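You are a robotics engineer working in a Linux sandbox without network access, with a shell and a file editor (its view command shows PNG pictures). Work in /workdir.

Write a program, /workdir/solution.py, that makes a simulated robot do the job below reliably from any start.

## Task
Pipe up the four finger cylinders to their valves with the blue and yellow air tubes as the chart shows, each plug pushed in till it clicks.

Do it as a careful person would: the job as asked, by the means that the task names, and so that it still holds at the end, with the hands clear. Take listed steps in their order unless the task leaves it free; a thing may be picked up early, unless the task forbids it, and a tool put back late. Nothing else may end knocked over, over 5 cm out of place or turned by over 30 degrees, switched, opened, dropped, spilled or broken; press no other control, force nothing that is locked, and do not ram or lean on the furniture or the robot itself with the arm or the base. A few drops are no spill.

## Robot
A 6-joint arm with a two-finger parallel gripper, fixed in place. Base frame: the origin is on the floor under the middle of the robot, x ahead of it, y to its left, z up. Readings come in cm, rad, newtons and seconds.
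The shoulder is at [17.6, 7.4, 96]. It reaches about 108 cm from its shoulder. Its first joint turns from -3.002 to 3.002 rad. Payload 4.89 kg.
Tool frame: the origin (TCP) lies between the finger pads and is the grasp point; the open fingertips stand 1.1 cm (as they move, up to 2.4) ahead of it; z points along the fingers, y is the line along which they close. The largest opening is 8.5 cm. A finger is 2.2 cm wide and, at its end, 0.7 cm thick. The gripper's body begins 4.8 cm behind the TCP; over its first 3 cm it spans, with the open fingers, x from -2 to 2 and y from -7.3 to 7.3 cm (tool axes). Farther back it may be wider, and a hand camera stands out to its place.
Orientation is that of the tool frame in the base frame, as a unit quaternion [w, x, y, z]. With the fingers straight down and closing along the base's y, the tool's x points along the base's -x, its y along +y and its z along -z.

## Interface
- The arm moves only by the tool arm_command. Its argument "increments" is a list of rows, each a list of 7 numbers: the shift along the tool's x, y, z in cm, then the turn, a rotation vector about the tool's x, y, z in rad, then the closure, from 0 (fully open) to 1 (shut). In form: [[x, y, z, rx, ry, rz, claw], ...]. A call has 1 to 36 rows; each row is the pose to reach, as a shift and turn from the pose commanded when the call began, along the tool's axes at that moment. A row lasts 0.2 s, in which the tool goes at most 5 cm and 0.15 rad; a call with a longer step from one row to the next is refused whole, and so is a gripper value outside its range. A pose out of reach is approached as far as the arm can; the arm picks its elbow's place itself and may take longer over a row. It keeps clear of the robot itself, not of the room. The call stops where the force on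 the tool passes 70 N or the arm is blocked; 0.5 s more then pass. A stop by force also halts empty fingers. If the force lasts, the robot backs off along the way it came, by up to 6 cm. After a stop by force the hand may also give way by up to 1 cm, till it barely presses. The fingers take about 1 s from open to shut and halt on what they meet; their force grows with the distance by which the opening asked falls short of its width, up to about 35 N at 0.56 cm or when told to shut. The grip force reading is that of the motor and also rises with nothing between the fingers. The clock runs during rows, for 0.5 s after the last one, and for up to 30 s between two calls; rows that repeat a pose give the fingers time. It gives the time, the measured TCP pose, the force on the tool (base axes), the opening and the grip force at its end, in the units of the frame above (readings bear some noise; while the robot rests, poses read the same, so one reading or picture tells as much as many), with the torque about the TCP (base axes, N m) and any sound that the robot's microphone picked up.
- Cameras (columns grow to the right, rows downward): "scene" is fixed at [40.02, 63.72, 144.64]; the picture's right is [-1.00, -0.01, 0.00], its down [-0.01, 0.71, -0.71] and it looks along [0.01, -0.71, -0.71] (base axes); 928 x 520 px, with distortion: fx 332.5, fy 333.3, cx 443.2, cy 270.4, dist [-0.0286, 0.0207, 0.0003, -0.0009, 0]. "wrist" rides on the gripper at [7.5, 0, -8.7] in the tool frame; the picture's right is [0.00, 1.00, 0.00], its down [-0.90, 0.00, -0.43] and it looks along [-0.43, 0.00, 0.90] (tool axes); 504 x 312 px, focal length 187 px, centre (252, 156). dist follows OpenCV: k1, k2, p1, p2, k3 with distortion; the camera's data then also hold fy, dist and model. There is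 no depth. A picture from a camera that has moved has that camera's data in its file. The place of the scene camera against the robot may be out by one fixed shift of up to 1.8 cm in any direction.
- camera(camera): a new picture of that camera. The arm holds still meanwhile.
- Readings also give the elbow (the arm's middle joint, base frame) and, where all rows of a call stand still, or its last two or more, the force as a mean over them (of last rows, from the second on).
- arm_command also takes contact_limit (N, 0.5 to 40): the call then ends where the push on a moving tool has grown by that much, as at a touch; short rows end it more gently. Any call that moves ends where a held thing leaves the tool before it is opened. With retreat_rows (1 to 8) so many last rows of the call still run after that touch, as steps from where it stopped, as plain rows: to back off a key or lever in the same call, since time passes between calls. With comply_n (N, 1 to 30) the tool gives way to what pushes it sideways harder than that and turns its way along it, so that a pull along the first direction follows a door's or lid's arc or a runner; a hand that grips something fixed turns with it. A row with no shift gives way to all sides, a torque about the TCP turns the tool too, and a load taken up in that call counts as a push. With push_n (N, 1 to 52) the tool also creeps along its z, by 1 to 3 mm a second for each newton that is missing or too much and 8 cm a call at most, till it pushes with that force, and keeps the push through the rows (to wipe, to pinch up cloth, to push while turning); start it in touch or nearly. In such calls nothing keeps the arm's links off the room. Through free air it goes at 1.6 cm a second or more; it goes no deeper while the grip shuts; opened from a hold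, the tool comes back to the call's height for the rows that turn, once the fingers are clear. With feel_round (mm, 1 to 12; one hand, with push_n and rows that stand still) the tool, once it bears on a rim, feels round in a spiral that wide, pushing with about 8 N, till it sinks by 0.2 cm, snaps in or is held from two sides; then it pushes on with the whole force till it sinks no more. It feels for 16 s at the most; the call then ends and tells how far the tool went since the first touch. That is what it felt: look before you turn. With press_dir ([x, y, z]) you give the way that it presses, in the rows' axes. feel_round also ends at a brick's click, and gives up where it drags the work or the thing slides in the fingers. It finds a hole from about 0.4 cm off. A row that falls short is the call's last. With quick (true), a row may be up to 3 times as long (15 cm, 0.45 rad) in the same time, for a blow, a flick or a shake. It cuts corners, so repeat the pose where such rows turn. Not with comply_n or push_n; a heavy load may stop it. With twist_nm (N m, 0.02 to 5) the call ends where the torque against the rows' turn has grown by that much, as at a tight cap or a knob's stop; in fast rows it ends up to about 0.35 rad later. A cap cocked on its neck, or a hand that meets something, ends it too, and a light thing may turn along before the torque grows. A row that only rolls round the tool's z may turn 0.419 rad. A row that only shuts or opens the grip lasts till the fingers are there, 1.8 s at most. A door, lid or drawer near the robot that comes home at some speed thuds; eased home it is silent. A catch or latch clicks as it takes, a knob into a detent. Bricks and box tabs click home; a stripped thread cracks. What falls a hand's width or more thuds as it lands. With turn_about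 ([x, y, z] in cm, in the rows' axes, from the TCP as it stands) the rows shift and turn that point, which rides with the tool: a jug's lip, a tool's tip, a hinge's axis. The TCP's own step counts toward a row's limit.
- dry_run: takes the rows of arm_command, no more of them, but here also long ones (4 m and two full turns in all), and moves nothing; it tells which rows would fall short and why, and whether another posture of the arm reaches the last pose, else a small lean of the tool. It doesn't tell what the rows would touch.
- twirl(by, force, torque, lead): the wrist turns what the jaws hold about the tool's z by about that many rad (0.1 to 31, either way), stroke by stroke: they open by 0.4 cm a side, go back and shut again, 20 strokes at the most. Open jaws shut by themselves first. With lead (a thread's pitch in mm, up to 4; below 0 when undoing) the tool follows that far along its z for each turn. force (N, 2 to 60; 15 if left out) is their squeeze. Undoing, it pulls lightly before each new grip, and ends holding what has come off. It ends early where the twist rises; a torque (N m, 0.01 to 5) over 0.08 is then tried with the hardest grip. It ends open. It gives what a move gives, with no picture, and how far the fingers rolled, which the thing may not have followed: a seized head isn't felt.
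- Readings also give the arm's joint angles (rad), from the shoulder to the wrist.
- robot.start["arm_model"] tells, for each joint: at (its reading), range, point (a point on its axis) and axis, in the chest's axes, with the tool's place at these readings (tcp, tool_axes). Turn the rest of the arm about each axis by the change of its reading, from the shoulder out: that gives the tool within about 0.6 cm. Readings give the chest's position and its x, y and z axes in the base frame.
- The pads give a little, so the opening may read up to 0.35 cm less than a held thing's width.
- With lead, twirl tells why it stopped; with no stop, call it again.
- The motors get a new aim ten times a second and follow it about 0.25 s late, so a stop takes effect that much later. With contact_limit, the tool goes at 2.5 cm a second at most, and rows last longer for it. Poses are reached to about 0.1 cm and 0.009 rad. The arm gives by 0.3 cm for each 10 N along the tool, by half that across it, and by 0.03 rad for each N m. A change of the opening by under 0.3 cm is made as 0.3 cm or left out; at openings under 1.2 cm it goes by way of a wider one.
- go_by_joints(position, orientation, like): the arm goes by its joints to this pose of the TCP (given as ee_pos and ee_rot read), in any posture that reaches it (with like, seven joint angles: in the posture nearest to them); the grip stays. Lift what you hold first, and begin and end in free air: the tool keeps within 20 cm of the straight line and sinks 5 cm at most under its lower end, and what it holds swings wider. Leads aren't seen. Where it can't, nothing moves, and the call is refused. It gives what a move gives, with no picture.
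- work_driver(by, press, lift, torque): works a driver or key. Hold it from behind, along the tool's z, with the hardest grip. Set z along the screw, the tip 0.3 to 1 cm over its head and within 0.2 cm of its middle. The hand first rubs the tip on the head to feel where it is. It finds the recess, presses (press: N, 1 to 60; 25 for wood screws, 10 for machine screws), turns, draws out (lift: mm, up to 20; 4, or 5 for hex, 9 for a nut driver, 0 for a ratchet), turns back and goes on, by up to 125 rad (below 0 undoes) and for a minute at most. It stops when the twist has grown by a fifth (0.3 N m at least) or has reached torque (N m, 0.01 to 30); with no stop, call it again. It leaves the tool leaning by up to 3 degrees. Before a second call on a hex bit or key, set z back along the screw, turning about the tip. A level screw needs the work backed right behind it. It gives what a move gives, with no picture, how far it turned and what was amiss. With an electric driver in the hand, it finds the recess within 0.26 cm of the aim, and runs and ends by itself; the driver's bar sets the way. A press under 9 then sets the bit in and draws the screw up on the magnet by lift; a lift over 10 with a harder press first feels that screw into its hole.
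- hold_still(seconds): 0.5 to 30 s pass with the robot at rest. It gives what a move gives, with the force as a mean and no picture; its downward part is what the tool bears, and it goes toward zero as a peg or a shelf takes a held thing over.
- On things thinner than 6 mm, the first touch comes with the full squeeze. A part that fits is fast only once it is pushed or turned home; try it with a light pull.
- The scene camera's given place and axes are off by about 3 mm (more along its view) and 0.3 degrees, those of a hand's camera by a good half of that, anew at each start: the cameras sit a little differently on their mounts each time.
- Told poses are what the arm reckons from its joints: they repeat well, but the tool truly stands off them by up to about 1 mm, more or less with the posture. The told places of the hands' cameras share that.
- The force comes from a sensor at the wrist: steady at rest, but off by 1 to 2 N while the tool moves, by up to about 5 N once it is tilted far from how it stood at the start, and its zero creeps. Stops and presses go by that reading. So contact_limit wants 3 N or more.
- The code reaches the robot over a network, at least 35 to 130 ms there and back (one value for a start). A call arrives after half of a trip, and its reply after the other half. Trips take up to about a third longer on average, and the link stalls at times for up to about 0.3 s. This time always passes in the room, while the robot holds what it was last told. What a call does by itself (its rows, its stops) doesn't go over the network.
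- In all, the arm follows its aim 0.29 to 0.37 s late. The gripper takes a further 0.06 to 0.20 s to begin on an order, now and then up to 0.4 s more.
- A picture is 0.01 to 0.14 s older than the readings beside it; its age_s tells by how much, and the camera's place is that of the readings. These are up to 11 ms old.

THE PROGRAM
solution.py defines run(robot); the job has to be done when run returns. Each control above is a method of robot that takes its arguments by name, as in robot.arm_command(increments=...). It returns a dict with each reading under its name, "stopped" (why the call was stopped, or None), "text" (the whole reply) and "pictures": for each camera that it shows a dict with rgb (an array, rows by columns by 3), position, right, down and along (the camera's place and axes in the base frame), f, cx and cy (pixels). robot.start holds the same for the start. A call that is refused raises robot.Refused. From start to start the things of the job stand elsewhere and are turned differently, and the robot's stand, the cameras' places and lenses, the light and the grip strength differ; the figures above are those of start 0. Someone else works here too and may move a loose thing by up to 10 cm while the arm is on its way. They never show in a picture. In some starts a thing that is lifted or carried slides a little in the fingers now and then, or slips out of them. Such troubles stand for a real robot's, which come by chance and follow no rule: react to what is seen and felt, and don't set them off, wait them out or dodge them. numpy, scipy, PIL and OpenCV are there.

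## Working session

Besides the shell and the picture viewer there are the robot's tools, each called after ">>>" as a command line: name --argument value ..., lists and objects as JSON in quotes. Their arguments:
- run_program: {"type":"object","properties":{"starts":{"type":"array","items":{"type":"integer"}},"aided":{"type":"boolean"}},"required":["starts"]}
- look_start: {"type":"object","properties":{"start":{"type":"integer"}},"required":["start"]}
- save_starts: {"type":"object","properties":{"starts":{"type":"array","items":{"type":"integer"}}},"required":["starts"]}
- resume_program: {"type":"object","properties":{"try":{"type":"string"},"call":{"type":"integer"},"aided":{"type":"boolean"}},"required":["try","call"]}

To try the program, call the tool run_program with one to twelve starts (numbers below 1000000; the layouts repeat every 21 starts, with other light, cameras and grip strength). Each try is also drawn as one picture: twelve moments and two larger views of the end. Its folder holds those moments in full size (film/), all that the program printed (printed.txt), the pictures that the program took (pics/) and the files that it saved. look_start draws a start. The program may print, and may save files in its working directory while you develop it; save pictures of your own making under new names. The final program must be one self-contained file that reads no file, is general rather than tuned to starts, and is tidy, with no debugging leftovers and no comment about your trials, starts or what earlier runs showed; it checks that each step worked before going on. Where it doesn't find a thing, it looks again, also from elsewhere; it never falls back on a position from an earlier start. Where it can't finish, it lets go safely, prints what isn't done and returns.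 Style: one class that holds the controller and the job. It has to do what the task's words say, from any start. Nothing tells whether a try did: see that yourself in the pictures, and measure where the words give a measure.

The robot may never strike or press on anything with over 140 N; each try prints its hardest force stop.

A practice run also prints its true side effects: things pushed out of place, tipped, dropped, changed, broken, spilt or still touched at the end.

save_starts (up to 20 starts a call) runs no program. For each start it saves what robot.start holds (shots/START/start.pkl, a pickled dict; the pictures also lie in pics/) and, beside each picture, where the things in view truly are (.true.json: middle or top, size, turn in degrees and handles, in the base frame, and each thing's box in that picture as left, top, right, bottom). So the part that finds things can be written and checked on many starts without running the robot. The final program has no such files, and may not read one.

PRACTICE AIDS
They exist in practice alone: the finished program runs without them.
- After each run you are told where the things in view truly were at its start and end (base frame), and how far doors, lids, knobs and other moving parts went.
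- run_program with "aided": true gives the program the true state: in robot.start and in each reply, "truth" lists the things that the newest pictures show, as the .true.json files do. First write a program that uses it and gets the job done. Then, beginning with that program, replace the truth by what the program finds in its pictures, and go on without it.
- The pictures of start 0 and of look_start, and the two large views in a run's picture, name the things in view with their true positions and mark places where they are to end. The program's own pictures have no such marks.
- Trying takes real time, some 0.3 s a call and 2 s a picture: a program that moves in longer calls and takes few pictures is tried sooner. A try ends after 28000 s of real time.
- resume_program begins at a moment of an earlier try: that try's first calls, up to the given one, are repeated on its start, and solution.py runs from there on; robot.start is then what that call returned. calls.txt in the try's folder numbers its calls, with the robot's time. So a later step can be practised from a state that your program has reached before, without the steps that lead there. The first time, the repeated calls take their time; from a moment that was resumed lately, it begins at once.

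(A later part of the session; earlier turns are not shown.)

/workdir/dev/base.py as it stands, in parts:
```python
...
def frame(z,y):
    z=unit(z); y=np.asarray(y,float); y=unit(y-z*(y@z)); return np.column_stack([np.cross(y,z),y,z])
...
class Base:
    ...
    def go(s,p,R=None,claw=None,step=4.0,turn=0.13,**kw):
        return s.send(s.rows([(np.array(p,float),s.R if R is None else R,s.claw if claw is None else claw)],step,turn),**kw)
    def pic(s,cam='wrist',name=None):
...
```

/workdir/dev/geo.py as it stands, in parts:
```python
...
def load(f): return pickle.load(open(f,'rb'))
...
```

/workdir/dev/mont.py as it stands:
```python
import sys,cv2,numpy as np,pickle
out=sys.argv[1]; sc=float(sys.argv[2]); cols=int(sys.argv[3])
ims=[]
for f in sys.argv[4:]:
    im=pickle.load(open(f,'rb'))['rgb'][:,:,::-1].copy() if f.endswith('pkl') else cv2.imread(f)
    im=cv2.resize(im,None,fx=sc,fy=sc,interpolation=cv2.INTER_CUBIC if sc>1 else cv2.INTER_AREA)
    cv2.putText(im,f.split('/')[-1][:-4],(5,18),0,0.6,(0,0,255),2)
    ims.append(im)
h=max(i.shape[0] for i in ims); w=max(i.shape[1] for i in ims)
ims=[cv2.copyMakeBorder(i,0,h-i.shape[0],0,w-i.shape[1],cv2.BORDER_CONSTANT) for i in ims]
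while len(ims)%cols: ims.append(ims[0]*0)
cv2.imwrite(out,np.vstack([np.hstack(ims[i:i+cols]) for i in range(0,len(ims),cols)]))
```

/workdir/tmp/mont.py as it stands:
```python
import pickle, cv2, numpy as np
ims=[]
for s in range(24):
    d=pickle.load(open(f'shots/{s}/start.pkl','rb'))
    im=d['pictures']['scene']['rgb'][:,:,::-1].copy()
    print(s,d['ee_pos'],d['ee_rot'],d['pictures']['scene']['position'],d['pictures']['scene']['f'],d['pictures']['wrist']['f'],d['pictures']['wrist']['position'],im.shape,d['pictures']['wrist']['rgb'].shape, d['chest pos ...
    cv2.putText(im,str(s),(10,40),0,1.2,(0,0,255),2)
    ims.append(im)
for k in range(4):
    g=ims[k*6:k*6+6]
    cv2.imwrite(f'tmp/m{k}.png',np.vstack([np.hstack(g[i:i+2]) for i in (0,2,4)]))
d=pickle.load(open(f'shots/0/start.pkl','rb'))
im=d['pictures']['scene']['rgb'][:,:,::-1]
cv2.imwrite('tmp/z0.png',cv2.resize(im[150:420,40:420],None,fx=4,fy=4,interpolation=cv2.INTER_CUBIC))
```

```bash
cd /workdir; R=$(ls -d runs/* | tail -1); echo $R; cat $R/printed.txt | cut -c1-400;  python3 dev/mont.py tmp/a.png 1.2 3 $R/v_*_wrist.pkl; python3 dev/mont.py tmp/b.png 1 2 $R/v_*_scene.pkl
```

```text
runs/004_start11
cmd 9 2.6 aim [55. 38. 80.] at [54.87, 37.99, 80.0] F [0.3, 0.0, 0.3] T [0.01, 0.02, 0.01] w 1.73 0.0 [] ["joints allow a turn about the tool's z of"]
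cmd 2 3.8 aim [55. 44. 78.] at [54.93, 44.02, 78.04] F [0.3, -0.1, 0.1] T [0.01, 0.03, 0.02] w 1.45 0.1 [] ["joints allow a turn about the tool's z of"]
cmd 20 6.9 aim [55. 44. 75.] at [54.94, 43.99, 76.46] F [0.1, -0.1, 0.8] T [-0.02, -0.01, 0.01] w 1.45 0.1 ["stopped in row 13: the force on the tool changed by as much as was asked; the commanded pose now lies on the row's line, as far along as the tool got"] ["joints allow a turn about the tool's z of", 'stopped in row 13']
cmd 3 8.3 aim [55. 44. 85.] at [54.9, 43.99, 84.94] F [0.3, 0.0, -0.1] T [0.0, 0.05, 0.0] w 1.45 0.0 [] ["joints allow a turn about the tool's z of"]
tip [ 1.01409466e+00 -1.04189309e-15  4.01716009e+00]
cmd 14 11.9 aim [43.59 24.58 82.51] at [43.61, 24.49, 82.45] F [1.2, -1.2, 2.5] T [0.36, 0.07, -0.14] w 3.24 0.0 [] ["joints allow a turn about the tool's z of"]
pic 01 wrist
cmd 2 13.1 aim [43.59 24.58 78.01] at [43.64, 24.54, 77.94] F [0.7, -0.9, 3.1] T [0.41, 0.03, -0.07] w 3.24 0.2 [] ["joints allow a turn about the tool's z of"]
pic 02 wrist
cmd 3 14.6 aim [43.59 24.58 76.51] at [43.63, 24.53, 76.39] F [1.6, -1.7, 2.9] T [0.45, 0.09, -0.16] w 3.24 0.1 [] ["joints allow a turn about the tool's z of"]
pic 03 wrist
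cmd 1 16.1 aim [43.59 24.58 76.51] at [43.63, 24.54, 76.43] F [1.5, -1.3, 4.0] T [0.4, 0.09, -0.15] w 1.4 29.8 ['mean force: [1.38, -1.55, 3.63]'] ['mean force', "joints allow a turn about the tool's z of"]
pic 04 wrist
cmd 4 17.8 aim [43.59 24.58 82.51] at [43.58, 24.51, 82.4] F [1.5, -1.2, 2.1] T [0.32, 0.1, -0.16] w 1.4 30.3 [] ["joints allow a turn about the tool's z of"]
pic 05 wrist
pic 06 scene
[('b', [43.5, 22.8, 80.7], 0.0, 90), ('b', [48.0, 22.6, 74.8], -3.0, 90), ('b', [62.0, 22.0, 74.7], -4.0, 90), ('b', [66.2, 21.7, 74.7], -4.0, 90), ('b', [53.4, -22.0, 74.7], -6.0, 90), ('b', [57.5, -22.4, 74.7], -6.0, 90), ('b', [69.3, -23.4, 74.7], 12.0, 90), ('b', [73.4, -22.5, 74.7], 12.0, 90), ('y', [52.3, 24.0, 74.7], 6.0, 90), ('y', [56.5, 24.4, 74.7], 6.0, 90)]
cmd 4 19.5 aim [43.59 24.58 88.51] at [43.57, 24.53, 88.39] F [1.1, -1.2, 1.8] T [0.31, 0.07, -0.12] w 1.4 29.2 [] ["joints allow a turn about the tool's z of"]
cmd 23 24.9 aim [49.63 11.33 88.08] at [49.71, 11.26, 87.98] F [0.8, -1.6, 2.0] T [0.37, 0.14, 0.01] w 1.4 29.5 [] ["joints allow a turn about the tool's z of"]
pic 07 wrist
pic 08 scene
[('b', [50.2, 9.6, 86.3], 108.0, 1), ('b', [48.6, 18.8, 75.0], -144.0, 65), ('b', [62.0, 22.0, 74.7], -4.0, 90), ('b', [66.2, 21.7, 74.7], -4.0, 90), ('b', [53.4, -22.0, 74.7], -6.0, 90), ('b', [57.5, -22.4, 74.7], -6.0, 90), ('b', [69.3, -23.4, 74.7], 12.0, 90), ('b', [73.4, -22.5, 74.7], 12.0, 90), ('y', [56.5, 24.4, 74.7], 6.0, 90), ('y', [75.5, 24.8, 74.7], -11.0, 90)]
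cmd 3 26.5 aim [49.63 11.33 85.58] at [49.72, 11.28, 85.45] F [0.5, -1.8, 1.9] T [0.37, 0.09, 0.03] w 1.4 29.9 [] ["joints allow a turn about the tool's z of"]
pic 09 wrist
cmd 1 27.5 aim [49.63 11.33 85.08] at [49.76, 11.27, 85.02] F [1.2, -2.3, 3.2] T [0.38, 0.09, 0.03] w 1.4 29.4 [] ["joints allow a turn about the tool's z of"]
cmd 1 28.5 aim [49.63 11.33 84.83] at [49.85, 11.21, 84.81] F [3.6, -3.4, 5.7] T [0.27, 0.01, 0.07] w 1.4 30.0 [] ["joints allow a turn about the tool's z of"]
cmd 1 29.5 aim [49.63 11.33 84.58] at [49.82, 11.22, 84.68] F [3.7, -4.6, 7.7] T [0.19, -0.05, 0.09] w 1.4 29.9 [] ["joints allow a turn about the tool's z of"]
cmd 1 30.5 aim [49.63 11.33 84.33] at [49.84, 11.23, 84.42] F [3.9, -5.1, 10.0] T [0.19, -0.06, 0.1] w 1.4 29.5 [] ["joints allow a turn about the tool's z of"]
cmd 1 31.5 aim [49.63 11.33 84.08] at [49.83, 11.24, 84.31] F [3.2, -4.9, 14.0] T [0.05, 0.01, 0.01] w 1.4 29.2 [] ["joints allow a turn about the tool's z of"]
cmd 1 32.5 aim [49.63 11.33 83.83] at [49.83, 11.26, 84.25] F [2.4, -5.4, 17.2] T [0.0, 0.02, -0.01] w 1.4 29.8 [] ["joints allow a turn about the tool's z of"]
cmd 1 33.5 aim [49.63 11.33 83.58] at [49.83, 11.23, 83.85] F [2.8, -6.0, 13.8] T [0.17, 0.04, 0.04] w 1.4 30.1 ['heard: snap'] ["joints allow a turn about the tool's z of", 'heard']
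cmd 1 34.5 aim [49.63 11.33 83.33] at [49.83, 11.23, 83.84] F [1.3, -6.3, 19.1] T [0.1, 0.02, 0.04] w 1.4 29.3 [] ["joints allow a turn about the tool's z of"]
cmd 1 35.4 aim [49.63 11.33 83.08] at [49.83, 11.25, 83.83] F [0.0, -7.2, 27.8] T [0.02, 0.09, -0.04] w 1.4 29.7 [] ["joints allow a turn about the tool's z of"]
cmd 1 36.4 aim [49.63 11.33 82.83] at [49.82, 11.26, 83.82] F [-1.2, -8.0, 33.6] T [-0.09, 0.1, -0.06] w 1.4 29.9 [] ["joints allow a turn about the tool's z of"]
pic 10 wrist
cmd 1 38.7 aim [49.63 11.33 82.83] at [49.82, 11.26, 83.83] F [0.9, -1.9, 2.5] T [0.42, 0.14, 0.0] w 2.69 0.1 ['mean force: [0.86, -2.17, 2.8]'] ['mean force', "joints allow a turn about the tool's z of"]
pic 11 wrist
cmd 6 40.8 aim [48.15 16.25 88.96] at [48.18, 16.18, 88.86] F [0.7, -2.1, 1.9] T [0.39, 0.1, 0.02] w 2.69 0.1 [] ["joints allow a turn about the tool's z of"]
pic 12 wrist
pic 13 scene
[('b', [50.3, 9.6, 82.2], 108.0, 1), ('b', [48.7, 18.9, 75.0], -148.0, 66), ('b', [62.0, 22.0, 74.7], -4.0, 90), ('b', [66.2, 21.7, 74.7], -4.0, 90), ('b', [53.4, -22.0, 74.7], -6.0, 90), ('b', [57.5, -22.4, 74.7], -6.0, 90), ('b', [69.3, -23.4, 74.7], 12.0, 90), ('b', [73.4, -22.5, 74.7], 12.0, 90), ('y', [52.3, 24.0, 74.7], 6.0, 90), ('y', [56.5, 24.4, 74.7], 6.0, 90)]
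cmd 12 44.2 aim [ 55.  20. 100.] at [54.97, 19.96, 99.94] F [0.2, 0.5, 0.0] T [-0.08, 0.02, 0.01] w 2.69 0.1 [] ["joints allow a turn about the tool's z of"]
pic 14 wrist
pic 15 scene
[('b', [50.3, 9.6, 82.2], 108.0, 1), ('b', [48.7, 18.9, 75.0], -148.0, 66), ('b', [62.0, 22.0, 74.7], -4.0, 90), ('b', [66.2, 21.7, 74.7], -4.0, 90), ('b', [53.4, -22.0, 74.7], -6.0, 90), ('b', [57.5, -22.4, 74.7], -6.0, 90), ('b', [69.3, -23.4, 74.7], 12.0, 90), ('b', [73.4, -22.5, 74.7], 12.0, 90), ('y', [52.3, 24.0, 74.7], 6.0, 90), ('y', [56.5, 24.4, 74.7], 6.0, 90)]
```

View /workdir/tmp/a.png

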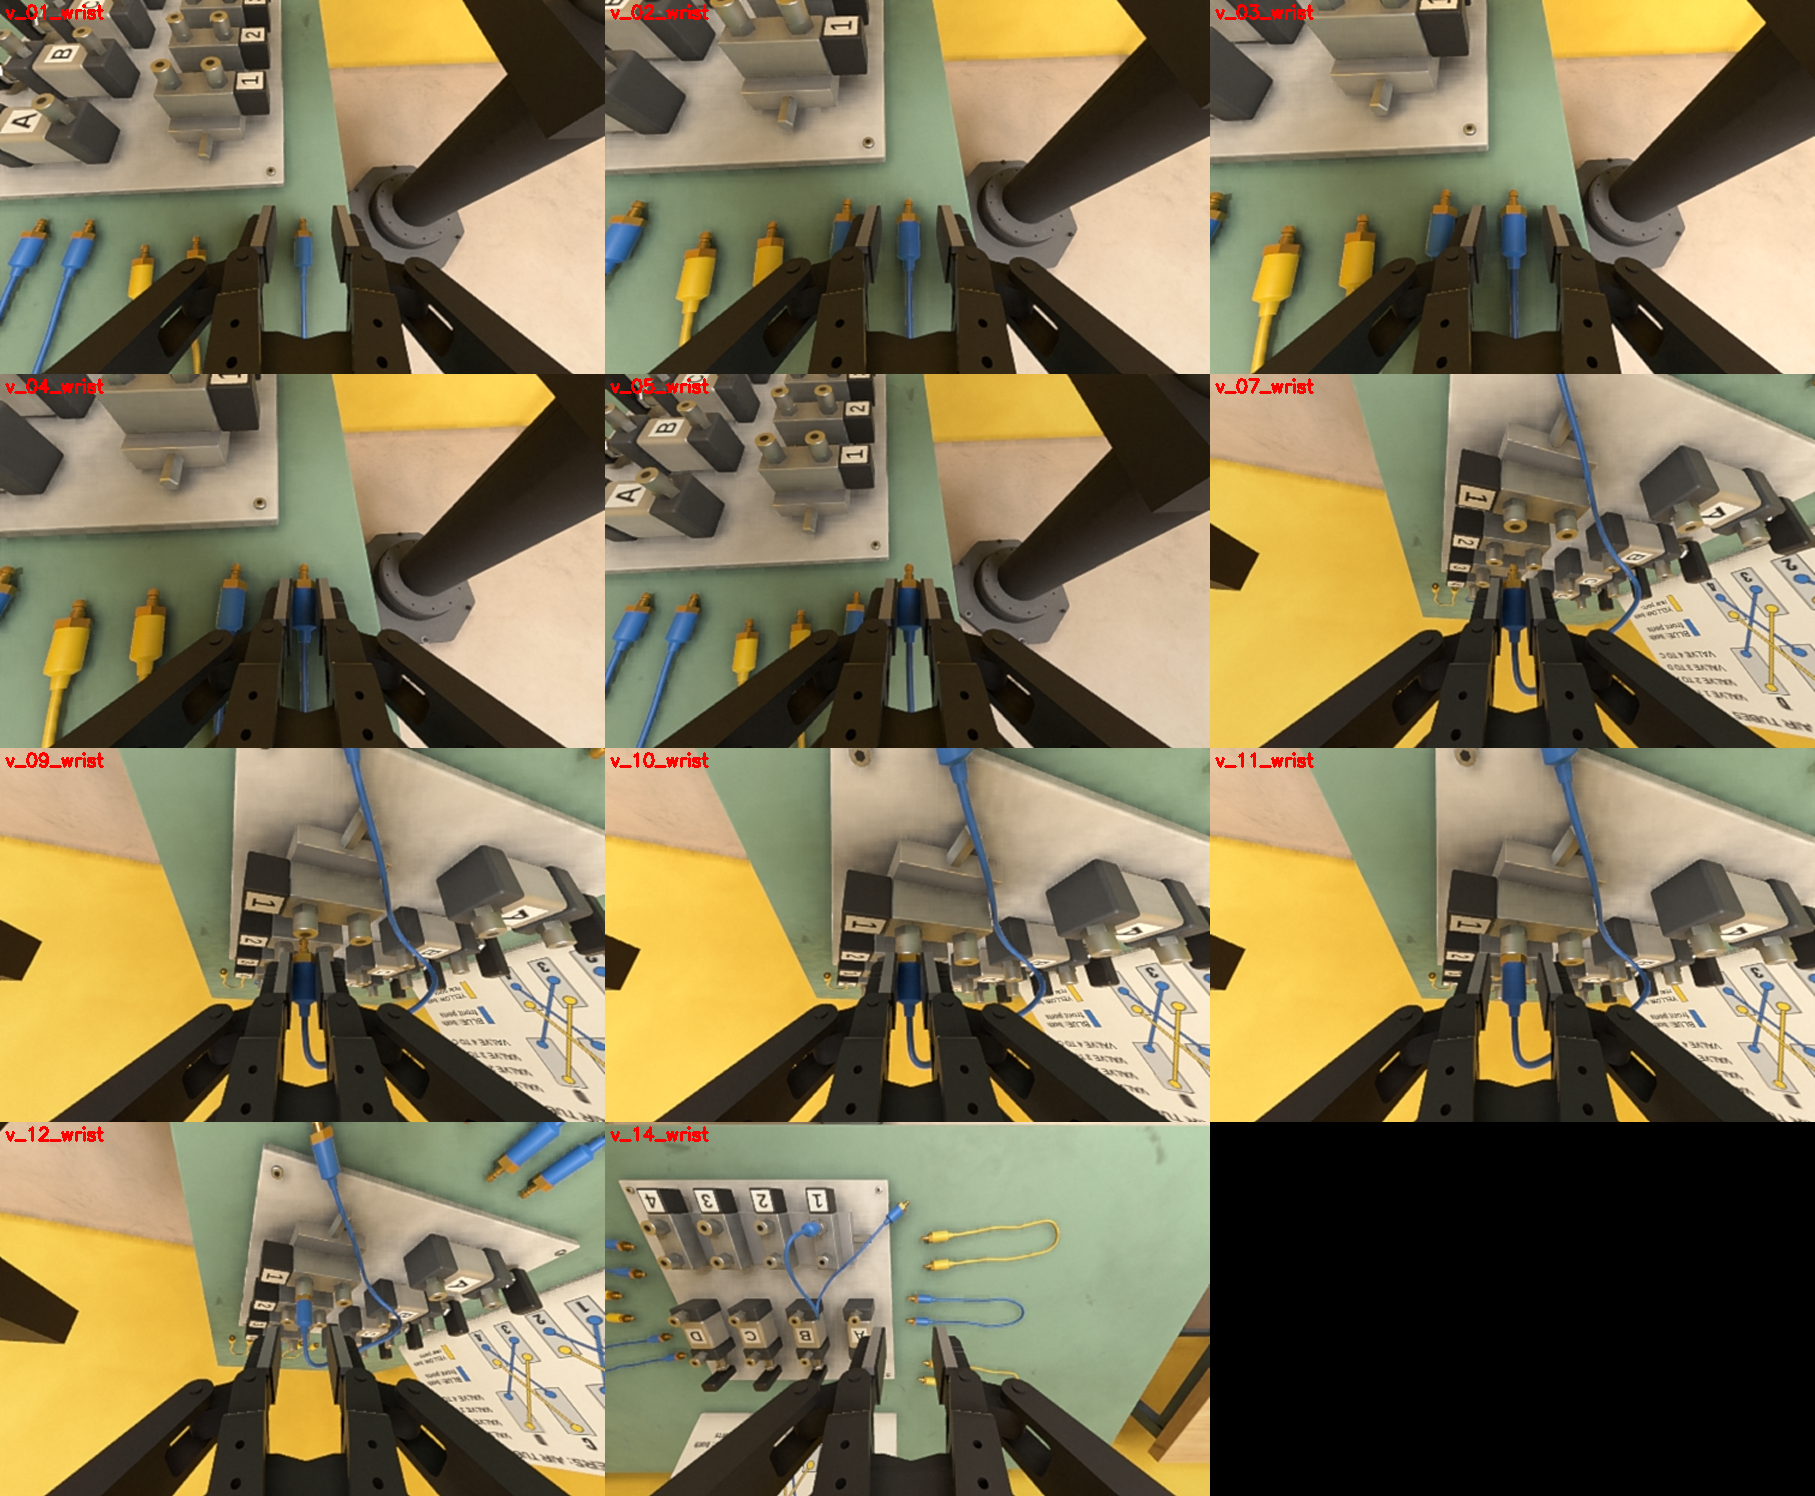

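```bash
cd /workdir; python3 - <<'E'
import pickle,cv2,numpy as np
o=[]
for n in ('06','08','13','15'):
    im=pickle.load(open(f'runs/004_start11/v_{n}_scene.pkl','rb'))['rgb'][100:330,450:680,::-1]
    o.append(cv2.resize(im,None,fx=2,fy=2,interpolation=cv2.INTER_CUBIC))
cv2.imwrite('tmp/b.png',np.hstack(o))
E
```

```text
(no output)
```

View /workdir/tmp/b.png

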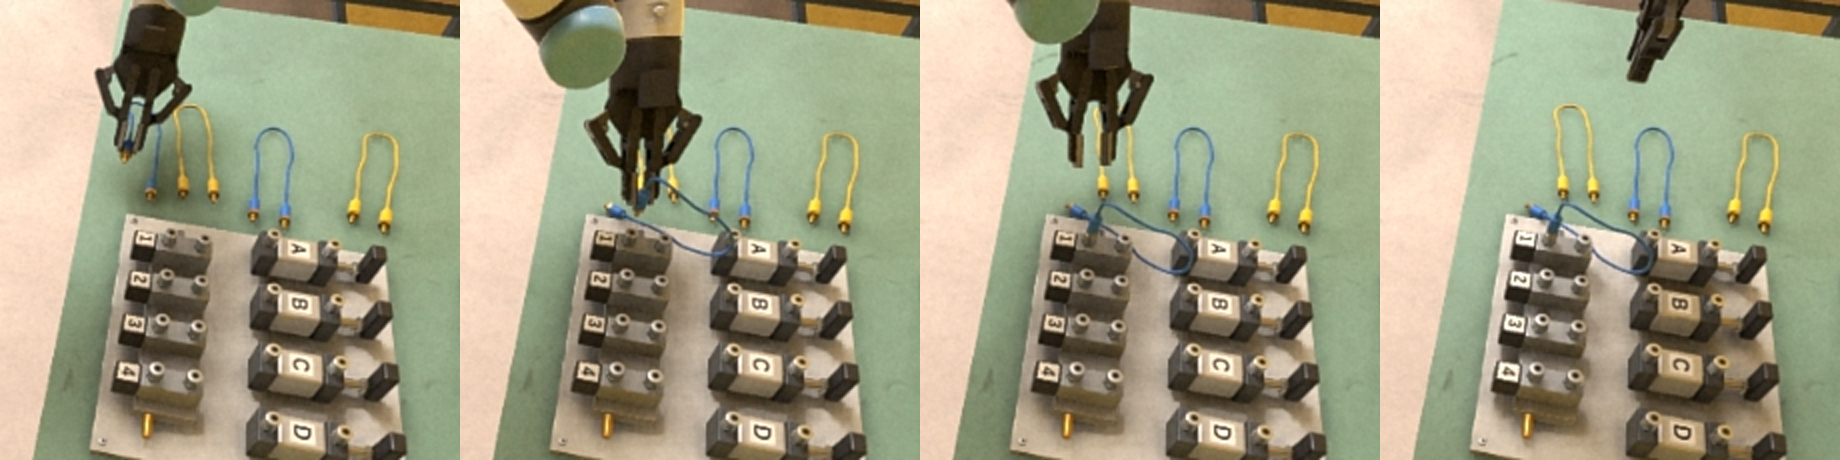

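```bash
cd /workdir; which gcc g++ cc clang; python3 -c "import numba" ; python3 -V; cat dev/base.py > solution.py; cat >> solution.py <<'E'

def run(robot):
    b=Base(robot)
    def look(p,tilt,yaw=0,name=None):
        R=Rot.from_euler('z',yaw,degrees=True).as_matrix()@Rot.from_euler('y',tilt,degrees=True).as_matrix()@frame([0,0,-1],[0,1,0])
        b.go(p,R,step=4.9); b.pic(name=name)
    look([62,-8,114],0)
    look([66,-8,100],8)
    look([66,16,97],8)
    look([66,-32,97],8)
E
```

```text
Python 3.13.15
which: no gcc in (/usr/local/sbin:/usr/local/bin:/usr/sbin:/usr/bin:/sbin:/bin)
which: no g++ in (/usr/local/sbin:/usr/local/bin:/usr/sbin:/usr/bin:/sbin:/bin)
which: no cc in (/usr/local/sbin:/usr/local/bin:/usr/sbin:/usr/bin:/sbin:/bin)
which: no clang in (/usr/local/sbin:/usr/local/bin:/usr/sbin:/usr/bin:/sbin:/bin)
Traceback (most recent call last):
  File "<string>", line 1, in <module>
    import numba
ModuleNotFoundError: No module named 'numba'
```

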